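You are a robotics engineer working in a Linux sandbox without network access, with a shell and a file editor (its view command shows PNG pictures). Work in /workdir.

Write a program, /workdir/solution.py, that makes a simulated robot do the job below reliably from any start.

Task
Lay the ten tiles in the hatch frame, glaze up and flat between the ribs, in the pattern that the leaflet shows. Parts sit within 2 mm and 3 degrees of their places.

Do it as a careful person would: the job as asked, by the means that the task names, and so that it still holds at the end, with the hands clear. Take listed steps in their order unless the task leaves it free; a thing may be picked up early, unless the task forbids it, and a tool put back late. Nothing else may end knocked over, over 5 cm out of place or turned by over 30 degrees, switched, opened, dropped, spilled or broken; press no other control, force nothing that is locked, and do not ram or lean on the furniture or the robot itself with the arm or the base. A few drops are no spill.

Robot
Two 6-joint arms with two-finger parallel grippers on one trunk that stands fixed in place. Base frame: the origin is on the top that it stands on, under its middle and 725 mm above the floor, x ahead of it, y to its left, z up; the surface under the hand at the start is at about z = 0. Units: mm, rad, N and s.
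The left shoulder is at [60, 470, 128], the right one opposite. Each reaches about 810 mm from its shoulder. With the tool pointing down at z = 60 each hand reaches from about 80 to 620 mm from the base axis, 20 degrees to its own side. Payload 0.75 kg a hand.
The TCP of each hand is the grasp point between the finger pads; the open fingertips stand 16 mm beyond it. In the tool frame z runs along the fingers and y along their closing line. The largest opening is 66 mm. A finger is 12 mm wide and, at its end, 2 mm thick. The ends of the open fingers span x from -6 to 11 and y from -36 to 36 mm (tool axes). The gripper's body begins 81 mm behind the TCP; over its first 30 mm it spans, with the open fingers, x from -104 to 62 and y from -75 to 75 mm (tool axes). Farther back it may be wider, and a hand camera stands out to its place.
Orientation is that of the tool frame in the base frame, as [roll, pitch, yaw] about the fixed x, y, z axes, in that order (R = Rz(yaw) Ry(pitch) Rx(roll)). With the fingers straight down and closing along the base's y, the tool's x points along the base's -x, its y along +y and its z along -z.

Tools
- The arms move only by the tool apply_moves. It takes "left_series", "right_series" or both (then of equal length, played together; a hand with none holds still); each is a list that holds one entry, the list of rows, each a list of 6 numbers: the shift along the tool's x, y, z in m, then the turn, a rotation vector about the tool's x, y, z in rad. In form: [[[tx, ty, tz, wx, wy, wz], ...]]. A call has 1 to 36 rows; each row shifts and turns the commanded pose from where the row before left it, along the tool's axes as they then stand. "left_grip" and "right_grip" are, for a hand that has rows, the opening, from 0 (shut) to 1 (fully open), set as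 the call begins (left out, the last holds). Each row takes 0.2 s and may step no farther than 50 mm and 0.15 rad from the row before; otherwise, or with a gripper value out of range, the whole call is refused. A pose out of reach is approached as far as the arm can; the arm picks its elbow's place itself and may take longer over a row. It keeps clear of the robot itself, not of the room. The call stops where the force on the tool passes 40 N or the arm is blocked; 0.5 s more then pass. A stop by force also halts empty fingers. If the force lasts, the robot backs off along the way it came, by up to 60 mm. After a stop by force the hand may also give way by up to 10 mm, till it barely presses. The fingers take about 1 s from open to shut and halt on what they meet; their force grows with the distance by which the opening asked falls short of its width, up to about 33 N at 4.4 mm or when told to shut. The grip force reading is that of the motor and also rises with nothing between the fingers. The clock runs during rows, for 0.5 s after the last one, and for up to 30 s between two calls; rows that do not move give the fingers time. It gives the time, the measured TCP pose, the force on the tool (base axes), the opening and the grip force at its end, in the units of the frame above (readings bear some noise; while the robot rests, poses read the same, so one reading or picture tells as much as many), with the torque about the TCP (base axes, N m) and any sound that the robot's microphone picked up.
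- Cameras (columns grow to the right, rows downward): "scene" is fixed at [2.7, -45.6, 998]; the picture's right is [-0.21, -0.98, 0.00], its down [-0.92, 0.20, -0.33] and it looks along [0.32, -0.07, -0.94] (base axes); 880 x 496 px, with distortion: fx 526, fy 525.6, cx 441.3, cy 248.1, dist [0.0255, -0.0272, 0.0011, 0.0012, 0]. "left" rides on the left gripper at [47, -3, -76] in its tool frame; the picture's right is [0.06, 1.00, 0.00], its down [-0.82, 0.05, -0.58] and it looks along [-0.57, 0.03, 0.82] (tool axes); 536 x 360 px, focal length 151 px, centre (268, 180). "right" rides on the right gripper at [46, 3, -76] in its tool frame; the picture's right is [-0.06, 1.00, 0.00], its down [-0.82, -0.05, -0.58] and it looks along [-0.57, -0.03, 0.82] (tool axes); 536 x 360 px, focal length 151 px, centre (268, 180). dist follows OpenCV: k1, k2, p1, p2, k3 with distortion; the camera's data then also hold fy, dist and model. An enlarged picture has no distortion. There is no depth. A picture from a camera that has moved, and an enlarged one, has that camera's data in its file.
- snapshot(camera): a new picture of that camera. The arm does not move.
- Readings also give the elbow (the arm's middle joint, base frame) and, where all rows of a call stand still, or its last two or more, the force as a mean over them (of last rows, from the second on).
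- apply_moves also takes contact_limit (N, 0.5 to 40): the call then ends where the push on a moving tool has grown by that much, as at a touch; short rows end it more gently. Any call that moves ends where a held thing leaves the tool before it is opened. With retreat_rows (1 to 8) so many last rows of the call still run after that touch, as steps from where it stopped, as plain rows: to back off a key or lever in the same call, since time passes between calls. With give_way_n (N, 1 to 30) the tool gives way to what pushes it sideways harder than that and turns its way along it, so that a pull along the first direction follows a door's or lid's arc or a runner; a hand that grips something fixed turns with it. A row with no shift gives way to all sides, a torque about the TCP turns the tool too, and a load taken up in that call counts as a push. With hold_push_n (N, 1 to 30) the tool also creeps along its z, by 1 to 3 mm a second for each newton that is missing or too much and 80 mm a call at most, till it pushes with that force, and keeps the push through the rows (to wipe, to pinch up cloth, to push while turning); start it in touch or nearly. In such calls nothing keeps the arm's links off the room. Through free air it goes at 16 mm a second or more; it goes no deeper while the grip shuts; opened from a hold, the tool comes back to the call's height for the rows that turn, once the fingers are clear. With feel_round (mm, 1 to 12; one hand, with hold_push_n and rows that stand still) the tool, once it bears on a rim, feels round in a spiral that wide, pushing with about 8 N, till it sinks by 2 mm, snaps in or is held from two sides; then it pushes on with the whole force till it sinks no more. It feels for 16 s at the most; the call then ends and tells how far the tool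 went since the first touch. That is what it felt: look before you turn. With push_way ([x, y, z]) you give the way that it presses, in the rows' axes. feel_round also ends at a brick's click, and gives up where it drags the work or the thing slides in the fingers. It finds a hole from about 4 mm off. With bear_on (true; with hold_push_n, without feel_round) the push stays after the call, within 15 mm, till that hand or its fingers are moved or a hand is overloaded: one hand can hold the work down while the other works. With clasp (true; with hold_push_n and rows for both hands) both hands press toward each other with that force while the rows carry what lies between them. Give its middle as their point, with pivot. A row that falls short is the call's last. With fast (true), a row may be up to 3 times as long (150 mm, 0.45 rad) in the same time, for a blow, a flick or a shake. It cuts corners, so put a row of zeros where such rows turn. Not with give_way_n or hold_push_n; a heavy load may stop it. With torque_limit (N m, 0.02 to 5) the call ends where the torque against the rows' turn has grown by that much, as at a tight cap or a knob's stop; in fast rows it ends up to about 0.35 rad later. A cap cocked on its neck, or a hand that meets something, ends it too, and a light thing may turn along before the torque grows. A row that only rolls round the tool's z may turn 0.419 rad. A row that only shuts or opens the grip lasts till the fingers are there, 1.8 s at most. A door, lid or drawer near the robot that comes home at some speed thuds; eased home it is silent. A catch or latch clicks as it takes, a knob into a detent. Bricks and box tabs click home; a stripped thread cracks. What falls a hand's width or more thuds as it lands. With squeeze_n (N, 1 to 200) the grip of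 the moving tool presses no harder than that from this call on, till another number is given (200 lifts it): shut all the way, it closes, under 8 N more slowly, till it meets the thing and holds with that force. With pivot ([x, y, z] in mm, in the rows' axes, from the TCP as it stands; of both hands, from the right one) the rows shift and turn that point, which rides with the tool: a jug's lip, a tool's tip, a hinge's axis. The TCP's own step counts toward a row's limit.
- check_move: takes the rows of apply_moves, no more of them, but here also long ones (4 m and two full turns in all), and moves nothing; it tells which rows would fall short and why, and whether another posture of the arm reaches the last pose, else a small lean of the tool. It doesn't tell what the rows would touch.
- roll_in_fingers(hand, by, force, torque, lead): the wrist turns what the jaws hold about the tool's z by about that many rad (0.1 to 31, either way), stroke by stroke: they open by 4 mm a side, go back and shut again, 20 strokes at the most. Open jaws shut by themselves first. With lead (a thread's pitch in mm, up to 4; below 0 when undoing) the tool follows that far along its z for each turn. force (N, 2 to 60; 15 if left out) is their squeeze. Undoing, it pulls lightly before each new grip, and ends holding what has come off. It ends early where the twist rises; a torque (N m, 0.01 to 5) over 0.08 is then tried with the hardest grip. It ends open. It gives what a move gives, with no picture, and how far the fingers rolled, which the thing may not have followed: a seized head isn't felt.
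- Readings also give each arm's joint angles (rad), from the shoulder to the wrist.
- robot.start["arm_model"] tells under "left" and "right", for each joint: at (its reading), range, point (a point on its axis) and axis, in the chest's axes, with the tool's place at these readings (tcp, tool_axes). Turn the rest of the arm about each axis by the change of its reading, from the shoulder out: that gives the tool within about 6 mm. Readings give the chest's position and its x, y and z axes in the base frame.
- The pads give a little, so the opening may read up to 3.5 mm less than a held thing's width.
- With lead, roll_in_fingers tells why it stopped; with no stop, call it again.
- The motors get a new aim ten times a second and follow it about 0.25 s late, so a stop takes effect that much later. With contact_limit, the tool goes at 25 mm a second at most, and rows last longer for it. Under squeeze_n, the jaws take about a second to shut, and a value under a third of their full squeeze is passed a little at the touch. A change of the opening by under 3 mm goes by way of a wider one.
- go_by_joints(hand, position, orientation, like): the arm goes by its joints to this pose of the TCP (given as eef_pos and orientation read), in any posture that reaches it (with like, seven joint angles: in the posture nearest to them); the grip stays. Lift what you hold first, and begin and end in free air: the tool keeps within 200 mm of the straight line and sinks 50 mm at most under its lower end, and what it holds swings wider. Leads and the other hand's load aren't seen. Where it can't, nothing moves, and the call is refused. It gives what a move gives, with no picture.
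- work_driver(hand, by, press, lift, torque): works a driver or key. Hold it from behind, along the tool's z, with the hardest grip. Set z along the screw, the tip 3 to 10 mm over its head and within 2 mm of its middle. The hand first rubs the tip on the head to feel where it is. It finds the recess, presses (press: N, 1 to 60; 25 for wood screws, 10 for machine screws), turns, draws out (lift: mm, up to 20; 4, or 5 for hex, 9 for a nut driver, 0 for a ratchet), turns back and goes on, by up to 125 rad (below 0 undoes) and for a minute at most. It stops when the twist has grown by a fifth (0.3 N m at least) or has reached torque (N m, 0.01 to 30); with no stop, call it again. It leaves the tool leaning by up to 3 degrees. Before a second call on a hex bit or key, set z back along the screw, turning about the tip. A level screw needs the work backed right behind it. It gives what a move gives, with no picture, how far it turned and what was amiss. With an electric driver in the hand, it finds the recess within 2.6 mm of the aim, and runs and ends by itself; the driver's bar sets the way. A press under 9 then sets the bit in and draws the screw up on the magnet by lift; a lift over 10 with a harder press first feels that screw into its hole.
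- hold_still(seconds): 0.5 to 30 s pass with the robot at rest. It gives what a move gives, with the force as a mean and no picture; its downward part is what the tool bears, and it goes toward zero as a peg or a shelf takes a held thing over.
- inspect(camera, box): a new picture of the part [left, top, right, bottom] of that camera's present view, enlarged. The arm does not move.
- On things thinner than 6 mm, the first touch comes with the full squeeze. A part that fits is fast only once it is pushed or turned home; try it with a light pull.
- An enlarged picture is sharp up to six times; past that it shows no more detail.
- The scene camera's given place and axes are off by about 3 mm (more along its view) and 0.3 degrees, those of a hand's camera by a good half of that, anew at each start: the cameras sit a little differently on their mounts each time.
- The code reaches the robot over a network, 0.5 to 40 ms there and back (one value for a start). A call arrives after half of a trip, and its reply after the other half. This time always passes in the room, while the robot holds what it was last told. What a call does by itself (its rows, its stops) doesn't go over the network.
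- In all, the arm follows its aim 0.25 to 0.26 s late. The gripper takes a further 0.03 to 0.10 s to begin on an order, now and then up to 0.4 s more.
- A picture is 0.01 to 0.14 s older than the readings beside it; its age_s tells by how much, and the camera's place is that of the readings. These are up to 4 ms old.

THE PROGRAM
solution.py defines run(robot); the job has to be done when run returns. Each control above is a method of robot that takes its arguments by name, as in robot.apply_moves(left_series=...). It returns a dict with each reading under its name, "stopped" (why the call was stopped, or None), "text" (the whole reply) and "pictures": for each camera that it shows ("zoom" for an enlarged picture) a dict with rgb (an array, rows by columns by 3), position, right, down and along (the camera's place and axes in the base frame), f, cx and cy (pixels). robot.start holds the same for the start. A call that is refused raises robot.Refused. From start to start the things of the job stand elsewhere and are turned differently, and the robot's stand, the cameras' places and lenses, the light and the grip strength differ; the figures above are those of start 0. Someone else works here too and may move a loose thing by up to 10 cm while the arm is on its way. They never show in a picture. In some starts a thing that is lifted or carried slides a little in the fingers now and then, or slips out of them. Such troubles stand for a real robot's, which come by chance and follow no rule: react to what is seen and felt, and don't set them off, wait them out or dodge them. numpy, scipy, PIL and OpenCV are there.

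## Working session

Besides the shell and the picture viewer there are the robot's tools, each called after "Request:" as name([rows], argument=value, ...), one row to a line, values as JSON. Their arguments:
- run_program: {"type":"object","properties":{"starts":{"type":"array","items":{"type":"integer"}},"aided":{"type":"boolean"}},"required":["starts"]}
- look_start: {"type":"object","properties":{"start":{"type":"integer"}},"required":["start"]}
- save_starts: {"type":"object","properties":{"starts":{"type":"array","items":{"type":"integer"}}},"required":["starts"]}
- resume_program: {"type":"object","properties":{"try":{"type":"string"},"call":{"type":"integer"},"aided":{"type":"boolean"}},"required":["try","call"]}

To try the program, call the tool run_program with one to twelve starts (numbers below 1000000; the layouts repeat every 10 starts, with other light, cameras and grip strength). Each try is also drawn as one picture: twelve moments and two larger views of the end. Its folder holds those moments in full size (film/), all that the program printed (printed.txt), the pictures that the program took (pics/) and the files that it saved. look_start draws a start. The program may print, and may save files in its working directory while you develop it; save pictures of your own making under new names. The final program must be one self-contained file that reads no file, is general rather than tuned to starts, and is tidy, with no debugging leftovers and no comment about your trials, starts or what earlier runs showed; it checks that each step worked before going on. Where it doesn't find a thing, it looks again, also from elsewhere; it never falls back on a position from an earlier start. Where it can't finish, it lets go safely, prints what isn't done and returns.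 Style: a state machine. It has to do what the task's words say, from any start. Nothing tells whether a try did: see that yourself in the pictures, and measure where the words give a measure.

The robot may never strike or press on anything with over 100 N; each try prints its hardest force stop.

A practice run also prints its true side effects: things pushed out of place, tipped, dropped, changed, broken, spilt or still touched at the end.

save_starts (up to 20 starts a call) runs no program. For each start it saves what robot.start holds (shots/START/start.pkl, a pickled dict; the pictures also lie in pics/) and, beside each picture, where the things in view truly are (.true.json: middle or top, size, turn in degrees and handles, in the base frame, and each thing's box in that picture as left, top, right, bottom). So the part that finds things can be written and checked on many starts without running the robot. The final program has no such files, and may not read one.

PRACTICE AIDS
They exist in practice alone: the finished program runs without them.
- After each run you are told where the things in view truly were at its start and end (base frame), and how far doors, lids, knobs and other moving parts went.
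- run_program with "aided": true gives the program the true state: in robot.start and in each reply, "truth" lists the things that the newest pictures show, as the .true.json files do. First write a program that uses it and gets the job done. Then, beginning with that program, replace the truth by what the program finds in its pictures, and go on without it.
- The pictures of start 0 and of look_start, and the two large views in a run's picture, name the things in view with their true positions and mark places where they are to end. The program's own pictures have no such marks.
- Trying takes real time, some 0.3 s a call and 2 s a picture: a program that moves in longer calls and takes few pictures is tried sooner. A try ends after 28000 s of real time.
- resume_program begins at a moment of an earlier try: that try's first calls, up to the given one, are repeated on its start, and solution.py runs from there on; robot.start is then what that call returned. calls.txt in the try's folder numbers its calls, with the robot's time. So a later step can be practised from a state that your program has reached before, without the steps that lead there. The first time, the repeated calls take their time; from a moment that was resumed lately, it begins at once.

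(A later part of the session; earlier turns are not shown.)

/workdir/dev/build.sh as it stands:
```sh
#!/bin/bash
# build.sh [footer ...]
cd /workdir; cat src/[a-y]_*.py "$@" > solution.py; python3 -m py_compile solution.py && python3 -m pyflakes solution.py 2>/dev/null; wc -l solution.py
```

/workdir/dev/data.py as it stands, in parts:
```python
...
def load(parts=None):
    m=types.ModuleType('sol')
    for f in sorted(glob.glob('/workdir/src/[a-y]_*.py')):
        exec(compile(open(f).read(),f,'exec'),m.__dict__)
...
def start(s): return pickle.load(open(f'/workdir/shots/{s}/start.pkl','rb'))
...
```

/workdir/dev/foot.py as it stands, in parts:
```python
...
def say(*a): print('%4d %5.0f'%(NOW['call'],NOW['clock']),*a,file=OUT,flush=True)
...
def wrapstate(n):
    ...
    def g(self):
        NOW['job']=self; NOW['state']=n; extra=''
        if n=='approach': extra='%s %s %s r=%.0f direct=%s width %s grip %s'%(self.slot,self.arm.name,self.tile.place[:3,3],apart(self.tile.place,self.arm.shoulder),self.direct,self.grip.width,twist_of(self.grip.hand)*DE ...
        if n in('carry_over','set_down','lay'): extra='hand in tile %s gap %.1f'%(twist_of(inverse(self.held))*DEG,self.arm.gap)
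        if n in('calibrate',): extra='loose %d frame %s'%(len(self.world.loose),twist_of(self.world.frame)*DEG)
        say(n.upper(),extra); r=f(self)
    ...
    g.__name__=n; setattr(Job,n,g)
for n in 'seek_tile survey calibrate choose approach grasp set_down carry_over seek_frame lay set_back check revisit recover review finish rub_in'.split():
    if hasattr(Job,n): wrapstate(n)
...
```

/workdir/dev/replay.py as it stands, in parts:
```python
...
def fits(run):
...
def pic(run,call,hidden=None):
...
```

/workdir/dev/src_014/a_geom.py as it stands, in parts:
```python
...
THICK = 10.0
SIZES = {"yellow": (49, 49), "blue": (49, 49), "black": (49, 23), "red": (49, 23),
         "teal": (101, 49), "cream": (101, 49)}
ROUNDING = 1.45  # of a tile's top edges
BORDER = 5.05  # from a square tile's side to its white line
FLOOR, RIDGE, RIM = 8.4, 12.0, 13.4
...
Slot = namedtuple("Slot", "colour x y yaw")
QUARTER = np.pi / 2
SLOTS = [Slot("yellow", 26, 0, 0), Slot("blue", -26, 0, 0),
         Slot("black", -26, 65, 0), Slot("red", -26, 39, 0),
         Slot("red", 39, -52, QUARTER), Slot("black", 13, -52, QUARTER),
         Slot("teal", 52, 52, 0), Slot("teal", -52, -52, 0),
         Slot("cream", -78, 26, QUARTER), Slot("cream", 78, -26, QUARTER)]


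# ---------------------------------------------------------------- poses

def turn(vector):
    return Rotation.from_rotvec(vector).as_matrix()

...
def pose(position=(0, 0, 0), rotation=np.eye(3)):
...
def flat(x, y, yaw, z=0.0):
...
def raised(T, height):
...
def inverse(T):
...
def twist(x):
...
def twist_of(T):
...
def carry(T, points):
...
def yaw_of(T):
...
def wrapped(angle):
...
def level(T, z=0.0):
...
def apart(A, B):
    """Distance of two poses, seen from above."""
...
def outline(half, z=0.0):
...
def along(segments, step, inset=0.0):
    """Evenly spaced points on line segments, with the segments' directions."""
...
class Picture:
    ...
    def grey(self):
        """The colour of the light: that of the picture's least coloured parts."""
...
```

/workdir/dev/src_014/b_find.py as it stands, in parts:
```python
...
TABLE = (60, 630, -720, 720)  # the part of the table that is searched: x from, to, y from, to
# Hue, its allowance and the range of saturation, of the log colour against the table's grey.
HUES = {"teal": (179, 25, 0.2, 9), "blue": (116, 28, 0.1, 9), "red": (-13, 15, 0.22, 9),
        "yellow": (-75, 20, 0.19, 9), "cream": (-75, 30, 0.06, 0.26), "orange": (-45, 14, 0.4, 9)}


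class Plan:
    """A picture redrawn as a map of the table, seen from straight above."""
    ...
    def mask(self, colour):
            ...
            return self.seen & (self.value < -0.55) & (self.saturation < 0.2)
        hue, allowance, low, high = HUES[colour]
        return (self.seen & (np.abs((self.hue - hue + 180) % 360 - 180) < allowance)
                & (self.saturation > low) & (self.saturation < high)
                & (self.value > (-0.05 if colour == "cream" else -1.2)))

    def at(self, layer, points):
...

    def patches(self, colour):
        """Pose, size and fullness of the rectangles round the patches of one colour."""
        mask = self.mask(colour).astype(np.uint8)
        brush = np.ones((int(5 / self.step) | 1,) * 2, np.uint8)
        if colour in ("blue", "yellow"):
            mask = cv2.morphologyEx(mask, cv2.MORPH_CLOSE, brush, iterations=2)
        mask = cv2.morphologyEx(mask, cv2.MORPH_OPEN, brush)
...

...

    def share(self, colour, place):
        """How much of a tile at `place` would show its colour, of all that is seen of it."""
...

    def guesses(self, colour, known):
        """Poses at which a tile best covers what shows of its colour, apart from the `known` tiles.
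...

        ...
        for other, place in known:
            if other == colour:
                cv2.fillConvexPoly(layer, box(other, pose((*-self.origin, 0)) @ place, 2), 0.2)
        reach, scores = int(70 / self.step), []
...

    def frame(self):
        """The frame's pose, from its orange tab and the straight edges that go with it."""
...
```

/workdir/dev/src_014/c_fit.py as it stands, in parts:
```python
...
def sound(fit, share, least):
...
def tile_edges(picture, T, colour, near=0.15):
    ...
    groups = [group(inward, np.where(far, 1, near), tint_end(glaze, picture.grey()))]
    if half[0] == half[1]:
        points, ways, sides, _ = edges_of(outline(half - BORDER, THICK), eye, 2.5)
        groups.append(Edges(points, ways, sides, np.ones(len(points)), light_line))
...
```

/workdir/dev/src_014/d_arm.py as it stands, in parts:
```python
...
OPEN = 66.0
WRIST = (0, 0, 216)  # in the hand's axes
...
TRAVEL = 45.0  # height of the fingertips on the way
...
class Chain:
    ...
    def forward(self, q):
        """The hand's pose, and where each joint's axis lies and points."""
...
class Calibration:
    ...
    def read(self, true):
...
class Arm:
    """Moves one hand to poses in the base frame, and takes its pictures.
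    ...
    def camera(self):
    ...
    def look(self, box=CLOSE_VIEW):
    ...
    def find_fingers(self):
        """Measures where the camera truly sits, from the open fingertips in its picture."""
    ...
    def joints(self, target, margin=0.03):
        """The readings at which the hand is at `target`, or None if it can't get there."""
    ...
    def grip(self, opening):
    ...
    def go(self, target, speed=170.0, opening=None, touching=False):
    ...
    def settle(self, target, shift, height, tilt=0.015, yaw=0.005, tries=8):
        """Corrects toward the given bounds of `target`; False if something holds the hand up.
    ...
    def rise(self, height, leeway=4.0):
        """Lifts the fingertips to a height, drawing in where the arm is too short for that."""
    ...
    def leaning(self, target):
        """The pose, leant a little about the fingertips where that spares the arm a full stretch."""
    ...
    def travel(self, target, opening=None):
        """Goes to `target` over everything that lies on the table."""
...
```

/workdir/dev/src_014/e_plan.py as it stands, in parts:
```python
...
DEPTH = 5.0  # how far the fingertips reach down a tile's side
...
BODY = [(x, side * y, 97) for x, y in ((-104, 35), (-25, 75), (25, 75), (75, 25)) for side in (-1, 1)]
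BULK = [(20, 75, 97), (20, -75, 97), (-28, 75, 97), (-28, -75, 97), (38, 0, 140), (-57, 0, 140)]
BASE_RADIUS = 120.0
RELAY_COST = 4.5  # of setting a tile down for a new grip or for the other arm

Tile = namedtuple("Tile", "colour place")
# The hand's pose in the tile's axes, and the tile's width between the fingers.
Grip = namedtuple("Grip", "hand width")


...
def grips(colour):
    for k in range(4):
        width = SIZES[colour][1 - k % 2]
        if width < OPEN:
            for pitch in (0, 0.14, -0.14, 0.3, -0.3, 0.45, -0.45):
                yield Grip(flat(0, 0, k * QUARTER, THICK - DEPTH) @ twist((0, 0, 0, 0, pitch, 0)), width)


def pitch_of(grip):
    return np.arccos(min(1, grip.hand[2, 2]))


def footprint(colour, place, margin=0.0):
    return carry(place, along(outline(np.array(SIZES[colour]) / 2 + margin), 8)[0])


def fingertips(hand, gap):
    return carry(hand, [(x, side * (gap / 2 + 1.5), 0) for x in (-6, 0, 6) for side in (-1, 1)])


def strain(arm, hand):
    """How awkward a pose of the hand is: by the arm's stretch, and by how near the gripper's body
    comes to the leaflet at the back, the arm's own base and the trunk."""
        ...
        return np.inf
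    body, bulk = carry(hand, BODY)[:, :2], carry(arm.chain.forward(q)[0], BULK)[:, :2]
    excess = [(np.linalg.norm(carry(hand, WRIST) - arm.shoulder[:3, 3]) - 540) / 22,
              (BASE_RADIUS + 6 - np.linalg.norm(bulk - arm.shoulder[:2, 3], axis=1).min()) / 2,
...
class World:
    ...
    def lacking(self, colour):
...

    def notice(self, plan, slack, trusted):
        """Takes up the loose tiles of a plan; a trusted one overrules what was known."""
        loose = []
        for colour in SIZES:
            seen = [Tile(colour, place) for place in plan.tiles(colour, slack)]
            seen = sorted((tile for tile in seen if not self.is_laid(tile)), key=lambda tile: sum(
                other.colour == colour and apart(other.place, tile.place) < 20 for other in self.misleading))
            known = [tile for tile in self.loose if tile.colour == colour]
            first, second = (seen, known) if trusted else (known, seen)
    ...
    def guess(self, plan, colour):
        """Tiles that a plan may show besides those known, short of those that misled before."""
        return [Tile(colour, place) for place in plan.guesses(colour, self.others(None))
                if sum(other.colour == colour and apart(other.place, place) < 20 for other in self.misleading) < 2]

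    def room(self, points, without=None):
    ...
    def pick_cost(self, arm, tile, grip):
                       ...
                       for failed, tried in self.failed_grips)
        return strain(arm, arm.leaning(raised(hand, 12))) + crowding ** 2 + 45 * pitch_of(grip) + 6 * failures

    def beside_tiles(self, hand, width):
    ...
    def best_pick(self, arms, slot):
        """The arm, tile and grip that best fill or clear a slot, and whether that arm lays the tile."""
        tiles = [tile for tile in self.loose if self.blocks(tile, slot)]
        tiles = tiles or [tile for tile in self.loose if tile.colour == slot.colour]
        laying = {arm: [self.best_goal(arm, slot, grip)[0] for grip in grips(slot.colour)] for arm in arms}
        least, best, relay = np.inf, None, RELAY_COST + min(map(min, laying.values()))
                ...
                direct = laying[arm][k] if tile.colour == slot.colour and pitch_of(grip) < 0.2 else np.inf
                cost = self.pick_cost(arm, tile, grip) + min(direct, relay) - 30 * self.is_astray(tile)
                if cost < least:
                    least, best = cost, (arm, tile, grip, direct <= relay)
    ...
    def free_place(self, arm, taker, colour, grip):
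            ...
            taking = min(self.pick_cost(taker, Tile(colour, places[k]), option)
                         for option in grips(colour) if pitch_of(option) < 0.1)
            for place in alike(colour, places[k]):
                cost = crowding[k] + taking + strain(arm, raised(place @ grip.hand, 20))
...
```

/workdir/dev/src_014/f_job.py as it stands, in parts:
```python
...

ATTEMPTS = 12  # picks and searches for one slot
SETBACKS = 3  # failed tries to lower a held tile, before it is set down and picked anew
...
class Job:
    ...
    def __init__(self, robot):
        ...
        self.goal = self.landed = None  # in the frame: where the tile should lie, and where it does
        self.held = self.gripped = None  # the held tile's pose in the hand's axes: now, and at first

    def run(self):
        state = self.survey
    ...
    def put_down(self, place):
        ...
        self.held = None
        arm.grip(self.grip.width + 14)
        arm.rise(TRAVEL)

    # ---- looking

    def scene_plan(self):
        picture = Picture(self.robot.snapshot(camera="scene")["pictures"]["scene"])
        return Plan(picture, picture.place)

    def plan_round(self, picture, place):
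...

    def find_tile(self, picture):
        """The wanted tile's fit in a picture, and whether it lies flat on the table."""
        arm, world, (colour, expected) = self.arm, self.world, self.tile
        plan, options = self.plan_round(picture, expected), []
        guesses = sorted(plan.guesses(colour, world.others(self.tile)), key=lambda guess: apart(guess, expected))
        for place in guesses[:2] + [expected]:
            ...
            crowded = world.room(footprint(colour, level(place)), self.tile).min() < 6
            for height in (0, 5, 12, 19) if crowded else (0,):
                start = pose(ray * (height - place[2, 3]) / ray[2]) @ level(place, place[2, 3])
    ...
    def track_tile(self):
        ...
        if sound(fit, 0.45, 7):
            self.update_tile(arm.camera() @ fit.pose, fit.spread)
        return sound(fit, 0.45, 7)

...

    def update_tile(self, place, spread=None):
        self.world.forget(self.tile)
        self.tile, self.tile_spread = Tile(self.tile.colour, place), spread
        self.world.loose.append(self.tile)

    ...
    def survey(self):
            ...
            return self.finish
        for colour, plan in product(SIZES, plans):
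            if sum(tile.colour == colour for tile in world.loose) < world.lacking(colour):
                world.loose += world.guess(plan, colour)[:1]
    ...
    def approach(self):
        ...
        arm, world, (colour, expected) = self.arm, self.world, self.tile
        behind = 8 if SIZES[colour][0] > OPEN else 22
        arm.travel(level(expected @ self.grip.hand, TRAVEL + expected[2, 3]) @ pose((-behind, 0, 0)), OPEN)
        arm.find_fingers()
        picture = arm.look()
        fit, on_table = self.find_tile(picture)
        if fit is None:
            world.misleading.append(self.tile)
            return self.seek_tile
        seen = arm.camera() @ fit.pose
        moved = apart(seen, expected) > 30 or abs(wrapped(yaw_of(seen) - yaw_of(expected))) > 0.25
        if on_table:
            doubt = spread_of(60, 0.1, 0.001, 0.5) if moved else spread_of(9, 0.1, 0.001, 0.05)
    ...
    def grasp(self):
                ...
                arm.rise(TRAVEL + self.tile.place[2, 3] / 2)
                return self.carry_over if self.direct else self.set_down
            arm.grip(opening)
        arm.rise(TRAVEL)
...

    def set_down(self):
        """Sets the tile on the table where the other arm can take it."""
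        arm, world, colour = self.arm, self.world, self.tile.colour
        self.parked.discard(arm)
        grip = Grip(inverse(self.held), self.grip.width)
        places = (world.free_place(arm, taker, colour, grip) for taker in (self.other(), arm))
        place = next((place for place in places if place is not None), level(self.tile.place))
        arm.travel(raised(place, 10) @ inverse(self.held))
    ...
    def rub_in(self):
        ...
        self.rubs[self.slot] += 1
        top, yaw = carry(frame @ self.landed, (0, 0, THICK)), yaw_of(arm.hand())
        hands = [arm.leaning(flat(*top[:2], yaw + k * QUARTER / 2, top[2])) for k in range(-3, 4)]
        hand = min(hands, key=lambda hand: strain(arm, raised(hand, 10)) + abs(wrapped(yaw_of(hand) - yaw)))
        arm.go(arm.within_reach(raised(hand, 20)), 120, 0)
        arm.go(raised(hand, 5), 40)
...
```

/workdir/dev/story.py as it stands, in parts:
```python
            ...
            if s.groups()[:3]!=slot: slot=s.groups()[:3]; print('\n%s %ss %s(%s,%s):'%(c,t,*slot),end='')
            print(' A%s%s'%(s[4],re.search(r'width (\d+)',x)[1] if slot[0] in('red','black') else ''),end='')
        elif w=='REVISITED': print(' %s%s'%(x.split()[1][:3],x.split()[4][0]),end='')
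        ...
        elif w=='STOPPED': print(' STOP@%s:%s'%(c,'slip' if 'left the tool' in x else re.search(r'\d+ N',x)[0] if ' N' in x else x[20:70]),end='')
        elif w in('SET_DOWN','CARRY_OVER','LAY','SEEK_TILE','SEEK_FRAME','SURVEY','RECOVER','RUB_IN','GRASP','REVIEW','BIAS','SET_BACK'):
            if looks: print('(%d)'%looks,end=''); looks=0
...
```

```bash
cd /workdir/dev; cat > t.py <<'E'
from replay import *
def stats(pl,place,half):
    x,y=np.meshgrid(np.linspace(-half[0],half[0],15),np.linspace(-half[1],half[1],9)); P=carry(place,np.c_[x.ravel(),y.ravel(),0*x.ravel()])
    ring=carry(place,along(outline(np.array(half)+25),5)[0]); ring=ring[pl.at(pl.seen,ring)]
    return 'hue %.0f sat %.2f val %.2f (ring %.2f)'%(*[np.median(pl.at(l,P)) for l in(pl.hue,pl.saturation,pl.value)],np.median(pl.at(pl.value,ring)))
for r in sorted(os.path.basename(d) for d in glob.glob('/workdir/runs/01[014]_*')):
    out=[]
    for e in fits(r):
        if e['name']=='fit_tile' and e['state']=='approach' and (e['args'][0]=='cream' or r=='014_start53' and e['call'] in(162,183)):
            p=pic(r,e['call'],e['hidden']); T=e['camera']@e['fit'][0]; x,y,z=T[:3,3]
            pl=Plan(p,e['camera'],(x-200,x+200,y-200,y+200),1.5,z+10)
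            if e['args'][0]!='cream': out.append('BACK '+stats(pl,T@pose((0,0,0)),(18,8))+' '+stats(pl,flat(190,-12,np.radians(-18)),(12,3)))
            else: out.append(stats(pl,T,(40,18)))
    print(r,' | '.join(out[:5]))
E
python3 t.py
```

```text
010_start10 hue -67 sat 0.08 val 0.09 (ring -0.17) | hue -69 sat 0.12 val 0.09 (ring -0.08)
010_start11 hue -71 sat 0.12 val 0.11 (ring -0.06) | hue -72 sat 0.12 val 0.12 (ring -0.11)
010_start14 hue -72 sat 0.12 val 0.12 (ring -0.03) | hue -70 sat 0.12 val 0.10 (ring -0.08)
010_start16 hue -73 sat 0.12 val 0.03 (ring -0.10) | hue -69 sat 0.12 val 0.04 (ring -0.09)
011_start21 hue -71 sat 0.12 val 0.11 (ring -0.05) | hue -73 sat 0.12 val 0.12 (ring -0.04) | hue -72 sat 0.08 val 0.17 (ring -0.29) | hue -72 sat 0.08 val 0.16 (ring -0.21) | hue -72 sat 0.08 val 0.16 (ring -0.21)
011_start25 hue -68 sat 0.09 val 0.05 (ring -0.13) | hue -70 sat 0.12 val 0.11 (ring -0.07) | hue -74 sat 0.10 val 0.21 (ring -0.21) | hue -73 sat 0.10 val 0.20 (ring -0.20) | hue -73 sat 0.10 val 0.20 (ring -0.20)
011_start26 hue -72 sat 0.12 val 0.04 (ring -0.14) | hue -69 sat 0.11 val 0.06 (ring -0.07)
011_start29 hue -71 sat 0.12 val 0.13 (ring -0.05) | hue -71 sat 0.12 val 0.09 (ring -0.09)
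011_start33 hue -72 sat 0.12 val 0.14 (ring -0.07) | hue -63 sat 0.11 val 0.22 (ring -0.20) | hue -62 sat 0.11 val 0.20 (ring -0.18) | hue -62 sat 0.11 val 0.20 (ring -0.18) | hue -62 sat 0.11 val 0.20 (ring -0.18)
011_start38 hue -71 sat 0.12 val 0.24 (ring -0.10) | hue -68 sat 0.11 val 0.20 (ring -0.14) | hue -70 sat 0.11 val 0.07 (ring -0.09)
014_start25 hue -68 sat 0.09 val 0.04 (ring -0.19) | hue -70 sat 0.12 val 0.11 (ring -0.08)
014_start38 hue -71 sat 0.12 val 0.17 (ring -0.15) | hue -72 sat 0.12 val 0.15 (ring -0.06) | hue -72 sat 0.09 val 0.16 (ring -0.29) | hue -72 sat 0.09 val 0.14 (ring -0.23) | hue -72 sat 0.09 val 0.14 (ring -0.23)
014_start40 hue -73 sat 0.09 val 0.10 (ring -0.16) | hue -69 sat 0.12 val 0.09 (ring -0.08)
014_start42 hue -70 sat 0.12 val 0.11 (ring -0.06) | hue -73 sat 0.12 val 0.15 (ring -0.04)
014_start44 hue -73 sat 0.12 val 0.11 (ring -0.05) | hue -70 sat 0.12 val 0.09 (ring -0.05) | hue -68 sat 0.08 val 0.03 (ring -0.25) | hue -68 sat 0.09 val 0.03 (ring -0.28) | hue -68 sat 0.09 val 0.03 (ring -0.28)
014_start47 hue -74 sat 0.11 val 0.16 (ring -0.07) | hue -69 sat 0.11 val 0.09 (ring -0.10)
014_start53 BACK hue 85 sat 0.01 val -0.13 (ring -0.07) hue -62 sat 0.17 val -0.08 (ring -0.11) | BACK hue 98 sat 0.01 val -0.17 (ring -0.07) hue -62 sat 0.17 val -0.06 (ring -0.11) | hue -68 sat 0.11 val 0.08 (ring -0.08) | hue -74 sat 0.12 val 0.10 (ring -0.05) | hue -68 sat 0.09 val 0.06 (ring -0.13)
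014_start55 hue -71 sat 0.11 val 0.05 (ring -0.16) | hue -71 sat 0.10 val 0.25 (ring 0.03) | hue -71 sat 0.12 val 0.14 (ring -0.05)
```

```bash
cd /workdir/src; python3 - <<'E'
import re
def sub(f,a,b,n=1):
    s=open(f).read(); assert s.count(a)>=1,(f,a); assert n==0 or s.count(a)==n,(f,a,s.count(a)); open(f,'w').write(s.replace(a,b))
# ---- geometry
sub('a_geom.py','''SIZES = {"yellow": (49, 49), "blue": (49, 49), "black": (49, 23), "red": (49, 23),
         "teal": (101, 49), "cream": (101, 49)}
''','''GLAZES = {"yellow": (49, 49), "blue": (49, 49), "black": (49, 23), "red": (49, 23),
          "teal": (101, 49), "cream": (101, 49)}
# A tile that has fallen on its face shows its bare back, and goes by "red back" and the like.
SIZES = {**GLAZES, **{colour + " back": size for colour, size in GLAZES.items()}}
''')
sub('a_geom.py','''         Slot("cream", -78, 26, QUARTER), Slot("cream", 78, -26, QUARTER)]

''','''         Slot("cream", -78, 26, QUARTER), Slot("cream", 78, -26, QUARTER)]


def other_face(colour):
    return colour + " back" if colour in GLAZES else colour.split()[0]

''')
# ---- finding
sub('b_find.py','''# Hue, its allowance and the range of saturation, of the log colour against the table's grey.
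HUES = {"teal": (179, 25, 0.2, 9), "blue": (116, 28, 0.1, 9), "red": (-13, 15, 0.22, 9),
        "yellow": (-75, 20, 0.19, 9), "cream": (-75, 30, 0.06, 0.26), "orange": (-45, 14, 0.4, 9)}
''','''# Of the log colour against the table's grey: hue, its allowance, the range of saturation and the least value.
HUES = {"teal": (179, 25, 0.2, 9, -1.2), "blue": (116, 28, 0.1, 9, -1.2), "red": (-13, 15, 0.22, 9, -1.2),
        "yellow": (-75, 20, 0.19, 9, -1.2), "cream": (-75, 30, 0.06, 0.26, -0.05),
        "orange": (-45, 14, 0.4, 9, -1.2), "back": (-58, 18, 0.11, 0.3, -0.6)}
''')
sub('b_find.py','''        hue, allowance, low, high = HUES[colour]
        return (self.seen & (np.abs((self.hue - hue + 180) % 360 - 180) < allowance)
                & (self.saturation > low) & (self.saturation < high)
                & (self.value > (-0.05 if colour == "cream" else -1.2)))
''','''        hue, allowance, low, high, darkest = HUES[colour.split()[-1]]
        return (self.seen & (np.abs((self.hue - hue + 180) % 360 - 180) < allowance)
                & (self.saturation > low) & (self.saturation < high) & (self.value > darkest))
''')
sub('b_find.py','''    def patches(self, colour):
        """Pose, size and fullness of the rectangles round the patches of one colour."""
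        mask = self.mask(colour).astype(np.uint8)
        brush = np.ones((int(5 / self.step) | 1,) * 2, np.uint8)
        if colour in ("blue", "yellow"):
''','''    def patches(self, *colours):
        """Pose, size and fullness of the rectangles round the patches of some colours."""
        mask = np.any([self.mask(colour) for colour in colours], 0).astype(np.uint8)
        brush = np.ones((int(5 / self.step) | 1,) * 2, np.uint8)
        if len(colours) > 1 or colours[0] in ("blue", "yellow"):
''')
sub('b_find.py','''    def share(self, colour, place):''','''    def standing(self, colour):
        """For the tiles that stand on a long side: the middle of that side, with x toward the back."""
        length, width = SIZES[colour]
        glaze, found = colour.split()[0], []
        for place, extent, fullness in self.patches(glaze, "back"):
            if 0.85 * length < extent[0] < 1.5 * length and 8 < extent[1] < 0.9 * width and fullness > 0.6:
                grid = np.mgrid[-0.4:0.41:0.05, -0.6:0.61:0.05].reshape(2, -1).T * extent
                points = carry(place, np.c_[grid, np.zeros(len(grid))])
                front, back = (grid[self.at(self.mask(face), points), 1] for face in (glaze, "back"))
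                if min(len(front), len(back)) > 5:
                    side = np.copysign(QUARTER, back.mean() - front.mean())
                    found.append(place @ flat(0, 0, side))
        return found

    def share(self, colour, place):''')
sub('b_find.py','''            if other == colour:
                cv2''','''            if other == colour or colour not in GLAZES:
                cv2''')
sub('c_fit.py','''    if half[0] == half[1]:
''','''    if colour in ("blue", "yellow"):
''')
# ---- planning
sub('e_plan.py','''RELAY_COST = 4.5  # of setting a tile down for a new grip or for the other arm
''','''RELAY_COST = 4.5  # of setting a tile down for a new grip or for the other arm
TURNING_LEAN = 0.55  # of the hand that takes a tile to turn it over
''')
sub('e_plan.py','''# The hand's pose in the tile's axes, and the tile's width between the fingers.
Grip = namedtuple("Grip", "hand width")
''','''# The hand's pose in the tile's axes, the tile's width between the fingers, and whether it is to be turned over.
Grip = namedtuple("Grip", "hand width turning", defaults=[False])
''')
sub('e_plan.py','''    for k in range(4):
        width = SIZES[colour][1 - k % 2]
        if width < OPEN:
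            for pitch in (0, 0.14, -0.14, 0.3, -0.3, 0.45, -0.45):
                yield Grip(flat(0, 0, k * QUARTER, THICK - DEPTH) @ twist((0, 0, 0, 0, pitch, 0)), width)


def pitch_of(grip):
    return np.arccos(min(1, grip.hand[2, 2]))
''','''    for k in range(4):
        length, width = np.roll(SIZES[colour], k)
        hand = flat(0, 0, k * QUARTER, THICK - DEPTH)
        if width < OPEN:
            for pitch in (0, 0.14, -0.14, 0.3, -0.3, 0.45, -0.45):
                yield Grip(hand @ twist((0, 0, 0, 0, pitch, 0)), width)
        if 30 < width < OPEN and colour not in GLAZES:
            yield Grip(hand @ twist((min(9, 0.35 * length) - length / 2, 0, -0.5, 0, -TURNING_LEAN, 0)), width, True)


def pitch_of(grip):
    return np.arccos(min(1, grip.hand[2, 2]))


def upended(tile, grip):
    """Rolls a tile over the edge that is farthest from the fingers, as far as the hand can lean.
    Gives the tile's pose then, that edge (x points away from the fingers) and the tile's height."""
    height = sum(SIZES[tile.colour]) - grip.width
    edge = tile.place @ level(grip.hand) @ pose((height / 2 - (inverse(level(grip.hand)))[0, 3] * -1 * 0, 0, 0))
    return None
''')
E
python3 - <<'E'
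s=open('/workdir/src/e_plan.py').read()
a=s.index('    edge = tile.place @ level(grip.hand) @ pose((height'); b=s.index('def footprint')
s=s[:a]+'''    edge = tile.place @ flat(0, 0, yaw_of(grip.hand)) @ pose((height / 2, 0, 0))
    roll = TURNING_LEAN + (0.93 if height < 30 else 1.15)
    return edge @ twist((0, 0, 0, 0, roll, 0)) @ inverse(edge) @ tile.place, level(edge), height


'''+s[b:]
open('/workdir/src/e_plan.py','w').write(s)
def sub(f,a,b,n=1):
    f='/workdir/src/'+f; s=open(f).read(); assert s.count(a)>=1,(f,a); assert n==0 or s.count(a)==n,(f,a,s.count(a)); open(f,'w').write(s.replace(a,b))
sub('e_plan.py','''    body, bulk = carry(hand, BODY)[:, :2], carry(arm.chain.forward(q)[0], BULK)[:, :2]
''','''    body, bulk = carry(hand, [*BODY, WRIST])[:, :2], carry(arm.chain.forward(q)[0], BULK)[:, :2]
''')
sub('e_plan.py','''    def notice(self, plan, slack, trusted):
        """Takes up the loose tiles of a plan; a trusted one overrules what was known."""
        loose = []
        for colour in SIZES:
            seen = [Tile(colour, place) for place in plan.tiles(colour, slack)]
            seen = sorted((tile for tile in seen if not self.is_laid(tile)), key=lambda tile: sum(
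                other.colour == colour and apart(other.place, tile.place) < 20 for other in self.misleading))
''','''    def doubts(self, tile):
        """How often such a tile was looked for there in vain."""
        return sum(colour == tile.colour and apart(place, tile.place) < 20 for colour, place in self.misleading)

    def notice(self, plan, slack, trusted):
        """Takes up the loose tiles of a plan; a trusted one overrules what was known."""
        loose = [tile for tile in self.loose if tile.colour not in GLAZES]
        for colour in GLAZES:
            seen = [Tile(colour, place) for place in plan.tiles(colour, slack)]
            seen = sorted((tile for tile in seen if not self.is_laid(tile)), key=self.doubts)
''')
sub('e_plan.py','''        """Tiles that a plan may show besides those known, short of those that misled before."""
        return [Tile(colour, place) for place in plan.guesses(colour, self.others(None))
                if sum(other.colour == colour and apart(other.place, place) < 20 for other in self.misleading) < 2]
''','''        """Tiles that a plan may show besides those known, lying any way up, short of those that misled before."""
        glaze, known = colour.split()[0], self.others(None)
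        tiles = [Tile(face, place) for face in (glaze, other_face(glaze)) for place in plan.guesses(face, known)]
        tiles += [Tile(glaze, place @ flat(0, 0, QUARTER)) for place in plan.standing(glaze)]
        return sorted((tile for tile in tiles if self.doubts(tile) < 2), key=self.doubts)
''')
sub('e_plan.py','''        return strain(arm, arm.leaning(raised(hand, 12))) + crowding ** 2 + 45 * pitch_of(grip) + 6 * failures
''','''        lean = self.turning_cost(arm, tile, grip) if grip.turning else 45 * pitch_of(grip)
        return strain(arm, arm.leaning(raised(hand, 12))) + crowding ** 2 + lean + 6 * failures

    def turning_cost(self, arm, tile, grip):
        """Of standing a tile on end where it lies; it needs room to fall, and the leaning gripper needs room too."""
        stood, edge, height = upended(tile, grip)
        hand, ahead = stood @ grip.hand, pose(edge[:3, 0] * (height + THICK)) @ tile.place
        room = self.room(np.vstack([footprint(tile.colour, ahead), carry(raised(hand, -12), BODY)]), tile).min()
        return np.inf if self.is_astray(tile) else strain(arm, hand) + (max(0, 25 - room) / 4) ** 2
''')
sub('e_plan.py','''        tiles = [tile for tile in self.loose if self.blocks(tile, slot)]
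        tiles = tiles or [tile for tile in self.loose if tile.colour == slot.colour]
''','''        tiles = [tile for tile in self.loose if tile.colour not in GLAZES or self.blocks(tile, slot)]
        tiles = tiles or [tile for tile in self.loose if tile.colour == slot.colour]
''')
sub('e_plan.py','''                cost = self.pick_cost(arm, tile, grip) + min(direct, relay) - 30 * self.is_astray(tile)
''','''                cost = (self.pick_cost(arm, tile, grip) + min(direct, relay) + 8 * self.doubts(tile)
                        - 30 * self.is_astray(tile) - 12 * grip.turning)
''')
sub('e_plan.py','''                         for option in grips(colour) if pitch_of(option) < 0.1)
''','''                         for option in grips(colour) if option.turning or colour in GLAZES and pitch_of(option) < 0.1)
''')
# ---- job
sub('f_job.py','ATTEMPTS = 12 ','ATTEMPTS = 16 ')
sub('f_job.py','''        self.held = self.gripped = None  # the held tile's pose in the hand's axes: now, and at first
''','''        self.held = self.gripped = None  # the held tile's pose in the hand's axes: now, and at first
        self.standing = None  # of a tile on end: the foot of its glaze, with x toward its back, and its height
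''')
sub('f_job.py','''        arm.grip(self.grip.width + 14)
        arm.rise(TRAVEL)
''','''        arm.grip(self.grip.width + 14)
        arm.rise(max(TRAVEL, arm.hand()[2, 3] + 25))

    def poking(self, point):
        """A handy pose in which the shut fingertips touch a point from above."""
        arm, yaw = self.arm, yaw_of(self.arm.hand())
        hands = [arm.leaning(flat(*point[:2], yaw + k * QUARTER / 2, point[2])) for k in range(-3, 4)]
        return min(hands, key=lambda hand: strain(arm, raised(hand, 10)) + abs(wrapped(yaw_of(hand) - yaw)))
''')
sub('f_job.py','''    def find_tile(self, picture):
        """The wanted tile's fit in a picture, and whether it lies flat on the table."""
        arm, world, (colour, expected) = self.arm, self.world, self.tile
        plan, options = self.plan_round(picture, expected), []
''','''    def find_tile(self, picture, plan, colour):
        """The fit of the wanted tile in a picture, given the face that is up, and whether it lies on the table."""
        arm, world, expected, options = self.arm, self.world, self.tile.place, []
''')
sub('f_job.py','''            for height in (0, 5, 12, 19) if crowded else (0,):''','''            for height in (0, 5, 12, 19) if crowded or world.doubts(self.tile) else (0,):''')
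sub('f_job.py','''    def update_tile(self, place, spread=None):
        self.world.forget(self.tile)
        self.tile, self.tile_spread = Tile(self.tile.colour, place), spread
''','''    def update_tile(self, place, spread=None, colour=None):
        self.world.forget(self.tile)
        self.tile, self.tile_spread = Tile(colour or self.tile.colour, place), spread
''')
sub('f_job.py','''        for colour, plan in product(SIZES, plans):
            if sum(tile.colour == colour for tile in world.loose) < world.lacking(colour):''','''        for colour, plan in product(GLAZES, plans):
            if sum(tile.colour.startswith(colour) for tile in world.loose) < world.lacking(colour):''')
sub('f_job.py','''        behind = 8 if SIZES[colour][0] > OPEN else 22
        arm.travel(level(expected @ self.grip.hand, TRAVEL + expected[2, 3]) @ pose((-behind, 0, 0)), OPEN)
        arm.find_fingers()
        picture = arm.look()
        fit, on_table = self.find_tile(picture)
        if fit is None:
            world.misleading.append(self.tile)
            return self.seek_tile
        seen = arm.camera() @ fit.pose
        moved = apart(seen, expected) > 30 or abs(wrapped(yaw_of(seen) - yaw_of(expected))) > 0.25
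''','''        hand, behind = expected @ self.grip.hand, pose((-8 if SIZES[colour][0] > OPEN else -22, 0, 0))
        arm.travel(raised(hand, 35) if self.grip.turning else level(hand, TRAVEL + expected[2, 3]) @ behind, OPEN)
        arm.find_fingers()
        picture = arm.look()
        plan = self.plan_round(picture, expected)
        fit, on_table = self.find_tile(picture, plan, colour)
        standing = [place for place in plan.standing(colour) if apart(place, expected) < 50]
        if standing and (fit is None or not sound(fit, 0.8, 20)):
            floor = FLOOR * world.is_astray(Tile(colour, standing[0]))
            self.standing = standing[0] @ pose((-THICK / 2, 0, floor)), SIZES[colour][1]
            return self.topple
        if fit is None:
            colour = other_face(colour)
            fit, on_table = self.find_tile(picture, plan, colour)
        if fit is None:
            world.misleading.append(self.tile)
            return self.seek_tile
        seen = arm.camera() @ fit.pose
        moved = (colour != self.tile.colour or apart(seen, expected) > 30
                 or abs(wrapped(yaw_of(seen) - yaw_of(expected))) > 0.25)
''')
sub('f_job.py','''        self.update_tile(arm.camera() @ fit.pose, fit.spread)
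        if on_frame and''','''        self.update_tile(arm.camera() @ fit.pose, fit.spread, colour)
        if on_frame and''')
sub('f_job.py','''                return self.carry_over if self.direct else self.set_down
''','''                return self.turn_over if grip.turning else self.carry_over if self.direct else self.set_down
''')
sub('f_job.py','''    def set_down(self):
        """Sets the tile on the table where the other arm can take it."""
''','''    def turn_over(self):
        """Stands a tile that lay on its face on end, by swinging the hand from one lean to the other."""
        stood, *self.standing = upended(Tile(self.tile.colour, level(self.tile.place)), self.grip)
        self.arm.go(raised(stood, 30) @ inverse(self.held), 60)
        if not self.is_holding():
            return self.recover
        self.put_down(stood)
        return self.topple

    def topple(self):
        """Pushes a standing tile over, so that it falls on its back."""
        arm, (foot, height) = self.arm, self.standing
        hand = self.poking(carry(foot, (-20, 0, height - 6)))
        arm.rise(hand[2, 3] + 25)
        arm.go(raised(hand, 25), 80, 0)
        arm.go(hand, 40)
        arm.settle(hand, 3.0, 1.5, 0.05, 0.2, tries=3)
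        arm.go(pose(45 * foot[:3, 0]) @ hand, 40, touching=True)
        self.update_tile(level(foot @ pose((THICK + height / 2, 0, 0))))
        arm.rise(TRAVEL)
        return self.seek_tile

    def set_down(self):
        """Sets the tile on the table where the other arm can take it, or where it can be turned over."""
''')
sub('f_job.py','''        places = (world.free_place(arm, taker, colour, grip) for taker in (self.other(), arm))
''','''        takers = (self.other(), arm) if colour in GLAZES else (arm, self.other())
        places = (world.free_place(arm, taker, colour, grip) for taker in takers)
''')
sub('f_job.py','''        top, yaw = carry(frame @ self.landed, (0, 0, THICK)), yaw_of(arm.hand())
        hands = [arm.leaning(flat(*top[:2], yaw + k * QUARTER / 2, top[2])) for k in range(-3, 4)]
        hand = min(hands, key=lambda hand: strain(arm, raised(hand, 10)) + abs(wrapped(yaw_of(hand) - yaw)))
''','''        top = carry(frame @ self.landed, (0, 0, THICK))
        hand = self.poking(top)
''')
E
grep -n "SIZES" *.py | cut -c1-170 | grep -v "SIZES\[" ; cd ../dev; ./build.sh; python3 t_plan.py
```

```text
a_geom.py:24:SIZES = {**GLAZES, **{colour + " back": size for colour, size in GLAZES.items()}}
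1842 solution.py
0 10s yelL r365 c0 via[160.  30.] | yelR r510 c0 >r340 c0 | bluR r151 c13 p8 >r379 c0 | blaR r321 c0 >r423 c0 | redL r366 c0 via[190.  45.] | redR r531 c0 >r405 c0 | redL r475 c0 via[175.  30.] | redR r513 c0 >r296 c0 | blaR r339 c0 >r317 c1 | teaR r501 c0 >r362 c1 | teaL r601 c19 via[190.  15.] | teaR r502 c0 >r372 c1 | creR r230 c0 >r437 c1 | creR r409 c5 >r285 c1
1 9s yelL r442 c0 via[295.  45.] | yelR r566 c3 >r377 c0 | bluR r261 c0 >r423 c0 | blaR r224 c0 >r455 c0 | redL r315 c0 via[295.  30.] | redR r553 c1 >r442 c0 | redL r522 c0 via[295.  30.] | redR r553 c1 >r342 c0 | blaR r312 c0 >r366 c1 | teaR r552 c1 >r384 c1 | teaL r570 c19 p8 >r568 c2 | creR r247 c0 >r481 c1 | creR r356 c0 >r319 c1
2 7s yelL r401 c0 via[175. -15.] | yelR r469 c0 >r413 c0 | bluR r263 c0 >r461 c0 | blaR r269 c0 >r489 c0 | redR r591 c4 >r477 c0 | redL r280 c0 via[175. -15.] | redR r469 c0 >r382 c0 | blaR r389 c1 >r407 c1 | teaR r560 c2 >r416 c2 | teaL r489 c3 >r557 c3 | creR r257 c0 >r519 c1 | creR r360 c1 >r355 c1
3 7s yelL r445 c0 via[160. -45.] | yelR r437 c0 >r345 c0 | bluR r248 c0 >r395 c0 | blaR r335 c0 >r417 c0 | redR r582 c3 >r407 c0 | redL r382 c0 via[175. -30.] | redR r455 c0 >r320 c0 | blaR r466 c5 >r346 c1 | teaR r541 c0 >r341 c2 | teaL r510 c5 via[175.  15.] | teaR r498 c0 >r410 c1 | creR r349 c0 >r452 c1 | creR r157 c12 >r288 c1
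4 9s yelL r201 c1 >r498 c0 | bluR r391 c0 via[160.  60.] | bluL r422 c0 >r480 c0 | blaR r254 c0 via[160.  45.] | blaL r437 c0 >r543 c2 | redL r283 c0 >r518 c1 | redL r446 c7 >r455 c1 | blaR r561 c9 via[160.  60.] | blaL r422 c0 >r445 c1 | teaL r249 c0 >r556 c3 | teaL r419 c6 >r423 c1 | creL r511 c1 >r494 c3 | creR r428 c1 >r547 c2
5 13s yelL r404 c0 via[175.  15.] | yelR r498 c0 >r347 c0 | bluR r155 c16 p17 via[190. -15.] | bluR r473 c0 >r389 c0 | blaR r240 c0 >r429 c0 | redL r313 c0 via[190.   0.] | redR r488 c0 >r412 c0 | redL r565 c6 via[190.   0.] | redR r488 c0 >r306 c0 | blaR r443 c8 >r328 c1 | teaR r570 c3 >r364 c1 | teaL r462 c2 via[190.  15.] | teaR r502 c0 >r386 c1 | creR r247 c0 >r447 c1 | creR r411 c4 >r290 c1
6 11s yelL r306 c0 >r497 c0 | bluR r381 c0 via[160.  30.] | bluL r451 c0 >r460 c0 | blaR r489 c0 via[160.  30.] | blaL r451 c0 >r510 c0 | redL r243 c0 >r490 c0 | redL r377 c0 >r474 c0 | blaR r417 c3 via[160.  30.] | blaL r451 c0 >r453 c1 | teaL r234 c0 >r552 c2 | teaL r449 c8 >r405 c1 | creR r414 c0 via[160.   0.] | creL r481 c0 >r448 c1 | creR r549 c11 >r517 c1
7 11s yelL r334 c0 via[160.   0.] | yelR r481 c0 >r451 c0 | bluR r224 c0 >r493 c0 | blaR r298 c0 >r532 c0 | redL r249 c0 via[175. -30.] | redR r455 c0 >r516 c0 | redL r431 c0 via[175. -30.] | redR r455 c0 >r411 c0 | blaR r457 c3 >r433 c1 | teaL r378 c0 via[160.   0.] | teaR r481 c0 >r465 c1 | teaL r467 c6 >r530 c2 | creR r313 c0 >r551 c2 | creR r396 c3 >r394 c1
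8 11s yelL r461 c1 via[190. -45.] | yelR r445 c0 >r411 c0 | bluR r209 c0 >r454 c0 | blaR r313 c0 >r491 c1 | redL r348 c0 via[175. -30.] | redR r455 c0 >r476 c0 | redL r601 c10 via[175. -30.] | redR r455 c0 >r372 c0 | blaR r349 c0 >r395 c1 | teaR r545 c1 >r423 c1 | teaL r568 c18 via[190.   0.] | teaR r488 c0 >r454 c1 | creR r433 c7 LEAF27 >r512 c1 | creR r173 c15 p17 via[190. -15.] | creR r473 c0 >r353 c1
9 10s yelL r316 c0 via[175. -45.] | yelR r440 c0 >r421 c0 | bluR r218 c0 >r463 c0 | blaR r268 c0 >r502 c0 | redL r402 c0 via[175. -45.] | redR r440 c0 >r486 c0 | redL r428 c0 via[175. -45.] | redR r440 c0 >r380 c0 | blaR r373 c1 LEAF33 >r403 c1 | teaR r530 c1 >r435 c1 | teaL r478 c3 via[175.   0.] | teaR r484 c0 >r460 c1 | creR r340 c0 >r521 c1 | creR r380 c1 >r364 c1
```

```bash
cd /workdir/dev; sed -i "s/review finish rub_in'.split/review finish rub_in turn_over topple'.split/" foot.py; python3 - <<'E'
s=open('/workdir/dev/foot.py').read()
s=s.replace("""extra='%s %s %s r=%.0f direct=%s width %s grip %s'%(self.slot,self.arm.name,""","""extra='%s %s <%s> %s r=%.0f direct=%s width %s grip %s'%(self.slot,self.arm.name,self.tile.colour,""")
s=s.replace("""        if n in('calibrate',)""","""        if n=='topple': extra='foot %s height %s'%(twist_of(self.standing[0])*DEG,self.standing[1])
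        if n in('topple','approach','grasp') and NOW['truth']: extra+=' ODD %s'%[(t['name'][:6],t['centre'],t['yaw'],t['tilt']) for t in (NOW['truth']['things'] if isinstance(NOW['truth'],dict) else NOW['truth']) if t['tilt']>3 and 'tile' in t['name']]
        if n in('calibrate',)""")
open('/workdir/dev/foot.py','w').write(s)
s=open('/workdir/dev/story.py').read()
s=s.replace("'BIAS','SET_BACK')","'BIAS','SET_BACK','TURN_OVER','TOPPLE','SPOIL')").replace("""            print(' A%s%s'%(s[4],""","""            print(' A%s%s%s'%(s[4],'^' if 'back>' in x else '',""")
open('/workdir/dev/story.py','w').write(s)
E
cat > exp_flip.py <<'E'

# ======== development: turns tiles face down on purpose
ORDER=[3,2,0,4,5,6,8,1,7,9]; STOP_AFTER=6
MODE={3:'flip',2:'stand',0:'flip',4:'frame',5:'flip',6:'flip',8:'flip'}
TODO={SLOTS[k]:v for k,v in MODE.items()}; SLOTS[:]=[SLOTS[k] for k in ORDER]; SP={'mode':None}
_choose=Job.choose
def choose(self):
    w=self.world; waiting=[s for s in SLOTS if s not in w.laid and self.attempts[s]<ATTEMPTS]
    if not self.unchecked and (not waiting or SLOTS.index(waiting[0])>=STOP_AFTER): return self.finish
    if not self.unchecked and waiting[0] in TODO:
        self.slot=waiting[0]; best=(60,None)
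        for arm,t in product(self.arms,[t for t in w.loose if t.colour==self.slot.colour]):
            for g in grips(t.colour+' back'):
                if g.turning:
                    c=w.pick_cost(arm,t,g)
                    if TODO[self.slot]=='frame': c+=strain(arm,upended(Tile(t.colour,pose((*(w.frame[:2,3]-t.place[:2,3]),18))@t.place),g)[0]@g.hand)
                    if c<best[0]: best=(c,(arm,t,g))
        say('SPOIL',TODO[self.slot],best[0]); self.attempts[self.slot]+=1
        if best[1] is None or self.attempts[self.slot]>4: TODO.pop(self.slot); self.attempts[self.slot]=0
        else:
            arm,self.tile,self.grip=best[1]; self.direct=False; self.take_turn(arm); return self.approach
    return _choose(self)
choose.__name__='choose'; Job.choose=choose
_turn=Job.turn_over
def turn_over(self):
    SP['mode']=TODO.pop(self.slot,None)
    if SP['mode']: self.attempts[self.slot]=0
    if SP['mode']=='frame':
        at=self.world.frame@pose((RNG.uniform(-70,-50),RNG.uniform(-55,-45),0)); place=pose((*(at[:2,3]-self.tile.place[:2,3]),0))@level(self.tile.place)
        self.arm.travel(raised(place,40)@inverse(self.held))
        stood,edge,h=upended(Tile(self.tile.colour,place),self.grip); stood=raised(stood,8.4); self.standing=raised(edge,8.4),h
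        self.arm.go(raised(stood,30)@inverse(self.held),60); self.put_down(stood); return self.topple
    return _turn(self)
turn_over.__name__='turn_over'; Job.turn_over=turn_over
_topple=Job.topple
def topple(self):
    mode,SP['mode']=SP['mode'],None
    if mode=='stand':
        self.update_tile(level(self.standing[0])@flat(*RNG.uniform(-20,20,2),1.0)); return self.seek_tile
    return _topple(self)
topple.__name__='topple'; Job.topple=topple
RNG=np.random.default_rng(3)
E
./build.sh dev/foot.py dev/exp_flip.py; cat > t.py <<'E'
from replay import *
class R: pass
r=R(); r.start=start(3); arms=[Arm(r,'left'),Arm(r,'right')]; W=World(); W.frame=flat(278,-170,np.radians(-108))
import time
for col in('red back','yellow back','teal back'):
  for x,y in((190,-12),(380,270),(300,-350),(278,-170)):
    for yaw in(0,.8,1.6,2.4):
        W.loose=[Tile(col,flat(x,y,yaw))]; t0=time.time()
        arm,t,g,d=W.best_pick(arms,SLOTS[3]); o='%s %s %s: %s turning=%s cost %.1f'%(col,(x,y),yaw,arm.name,g.turning,W.pick_cost(arm,t,g))
        if g.turning:
            st,e,h=upended(t,g); H=st@g.hand; o+=' q %s hand z %.0f body z %.0f'%(np.degrees(arm.joints(H)),H[2,3],carry(H,BODY)[:,2].min())
        elif yaw==0:
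            W.forget(t); p=W.free_place(arm,arm,col,g); W.loose=[Tile(col,p)]; arm,t,g,d=W.best_pick(arms,SLOTS[3]); o+=' -> %s %s %s %.1f'%(p[:2,3],arm.name,g.turning,W.pick_cost(arm,t,g))
        print(o,'%.1fs'%(time.time()-t0))
E
python3 t.py
```

```text
1972 solution.py
red back (190, -12) 0: left turning=False cost 0.0 -> [235. 120.] left True 0.0 2.4s
red back (190, -12) 0.8: right turning=True cost 9.3 q [ 90.3  63.2  39.2 -39.  114.9 129.8] hand z 15 body z 13 0.8s
red back (190, -12) 1.6: left turning=False cost 0.0 0.4s
red back (190, -12) 2.4: left turning=True cost 3.4 q [  53.4   32.1  100.9   67.    58.7 -122.9] hand z 15 body z 13 0.5s
red back (380, 270) 0: left turning=True cost 0.5 q [   2.5   18.4  127.3   68.9   59.1 -139.1] hand z 15 body z 13 0.4s
red back (380, 270) 0.8: left turning=False cost 0.1 0.4s
red back (380, 270) 1.6: left turning=True cost 2.9 q [ 56.9   9.8 143.3 -98.5  43.7 146. ] hand z 15 body z 13 0.4s
red back (380, 270) 2.4: left turning=True cost 1.4 q [ 60.1  26.8 111.2 -52.8  73.6 138.2] hand z 15 body z 13 0.4s
red back (300, -350) 0: right turning=True cost 0.6 q [ -15.4   10.1  142.6   59.    64.2 -150.7] hand z 15 body z 13 0.4s
red back (300, -350) 0.8: right turning=True cost 0.6 q [  -1.5   24.8  115.    33.    85.6 -154. ] hand z 15 body z 13 0.4s
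red back (300, -350) 1.6: right turning=True cost 1.5 q [  64.8   -4.6  166.9 -102.8   47.1  158.2] hand z 15 body z 13 0.4s
red back (300, -350) 2.4: right turning=True cost 2.6 q [  -8.5   -6.2  169.   110.6   45.2 -159.8] hand z 15 body z 13 0.4s
red back (278, -170) 0: right turning=False cost 31.4 -> [ 430. -240.] right True 2.5 1.5s
red back (278, -170) 0.8: right turning=False cost 31.4 0.4s
red back (278, -170) 1.6: right turning=False cost 31.4 0.4s
red back (278, -170) 2.4: right turning=False cost 31.4 0.4s
yellow back (190, -12) 0: right turning=True cost 9.8 q [102.3  39.7  89.9 -63.8  83.6 130.7] hand z 39 body z 10 0.5s
yellow back (190, -12) 0.8: left turning=True cost 4.9 q [  47.5   34.3  100.9   74.6   70.9 -131.9] hand z 39 body z 10 0.5s
yellow back (190, -12) 1.6: right turning=True cost 10.4 q [102.5  38.8  91.8 -64.8  82.2 131.1] hand z 39 body z 10 0.5s
yellow back (190, -12) 2.4: left turning=True cost 4.9 q [  47.6   33.5  102.7   76.1   69.4 -132.6] hand z 39 body z 10 0.5s
yellow back (380, 270) 0: left turning=True cost 0.6 q [  -5.4   21.5  127.2   72.5   72.2 -147.1] hand z 39 body z 10 0.4s
yellow back (380, 270) 0.8: left turning=True cost 2.1 q [ 66.4  30.4 109.  -58.   85.1 142.7] hand z 39 body z 10 0.4s
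yellow back (380, 270) 1.6: left turning=True cost 0.6 q [  -5.5   20.8  128.7   74.1   71.2 -147.6] hand z 39 body z 10 0.4s
yellow back (380, 270) 2.4: left turning=True cost 1.9 q [ 66.   31.1 107.4 -57.   86.2 142.5] hand z 39 body z 10 0.4s
yellow back (300, -350) 0: right turning=True cost 0.6 q [ -24.6   15.4  139.6   58.    77.9 -156.9] hand z 39 body z 10 0.4s
yellow back (300, -350) 0.8: right turning=True cost 0.7 q [  -5.7   31.4  106.8   35.2   99.8 -155.2] hand z 39 body z 10 0.4s
yellow back (300, -350) 1.6: right turning=True cost 0.6 q [ -24.    16.1  138.3   57.    78.6 -156.6] hand z 39 body z 10 0.4s
yellow back (300, -350) 2.4: right turning=True cost 0.7 q [  -4.9   31.9  105.8   34.5  100.6 -155.4] hand z 39 body z 10 0.4s
yellow back (278, -170) 0: right turning=False cost 31.4 -> [ 430. -240.] right True 2.5 2.0s
yellow back (278, -170) 0.8: right turning=False cost 31.4 0.4s
yellow back (278, -170) 1.6: right turning=False cost 31.4 0.4s
yellow back (278, -170) 2.4: right turning=False cost 31.4 0.4s
teal back (190, -12) 0: right turning=False cost 0.1 -> [160. -30.] right True 6.3 1.4s
teal back (190, -12) 0.8: left turning=True cost 7.3 q [  43.2   27.8  100.2   70.    76.2 -125.8] hand z 91 body z 62 0.4s
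teal back (190, -12) 1.6: left turning=False cost 0.0 0.4s
teal back (190, -12) 2.4: left turning=False cost 0.0 0.4s
teal back (380, 270) 0: left turning=True cost 7.2 q [ 74.   -3.3 149.7 -88.9  61.3 142.7] hand z 91 body z 62 0.3s
teal back (380, 270) 0.8: left turning=True cost 3.6 q [ 70.6  25.3 104.7 -54.9  92.7 136.6] hand z 91 body z 62 0.3s
teal back (380, 270) 1.6: left turning=True cost 0.5 q [ -11.3   12.5  126.8   66.9   77.9 -138.9] hand z 91 body z 62 0.3s
teal back (380, 270) 2.4: left turning=True cost 5.1 q [  10.1  -18.   164.8  130.7   40.1 -153. ] hand z 91 body z 62 0.3s
teal back (300, -350) 0: right turning=False cost 0.0 -> [160. -30.] right True 6.3 1.3s
teal back (300, -350) 0.8: right turning=False cost 0.0 0.3s
teal back (300, -350) 1.6: right turning=False cost 0.1 0.3s
teal back (300, -350) 2.4: right turning=True cost 1.5 q [  -7.5   29.1   97.9   33.9  110.6 -150.8] hand z 91 body z 62 0.3s
teal back (278, -170) 0: right turning=False cost 31.4 -> [160. -30.] right True 6.3 1.3s
teal back (278, -170) 0.8: right turning=False cost 31.4 0.3s
teal back (278, -170) 1.6: right turning=False cost 31.4 0.3s
teal back (278, -170) 2.4: right turning=False cost 31.5 0.3s
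```

```bash
cd /workdir/dev; python3 - <<'E'
def sub(f,a,b,n=1):
    f='/workdir/src/'+f; s=open(f).read(); assert s.count(a)>=1,(f,a); assert n==0 or s.count(a)==n,(f,a,s.count(a)); open(f,'w').write(s.replace(a,b))
sub('e_plan.py','''        return np.inf if self.is_astray(tile) else strain(arm, hand) + (max(0, 25 - room) / 4) ** 2
''','''        folded = min(apart(T @ grip.hand @ pose(WRIST), arm.shoulder) for T in (tile.place, stood))
        cramped = (max(0, 25 - room) / 4) ** 2 + (max(0, 260 - folded) / 25) ** 2
        return np.inf if self.is_astray(tile) else strain(arm, hand) + cramped
''')
E
./build.sh dev/foot.py dev/exp_flip.py
```

```text
1974 solution.py
```

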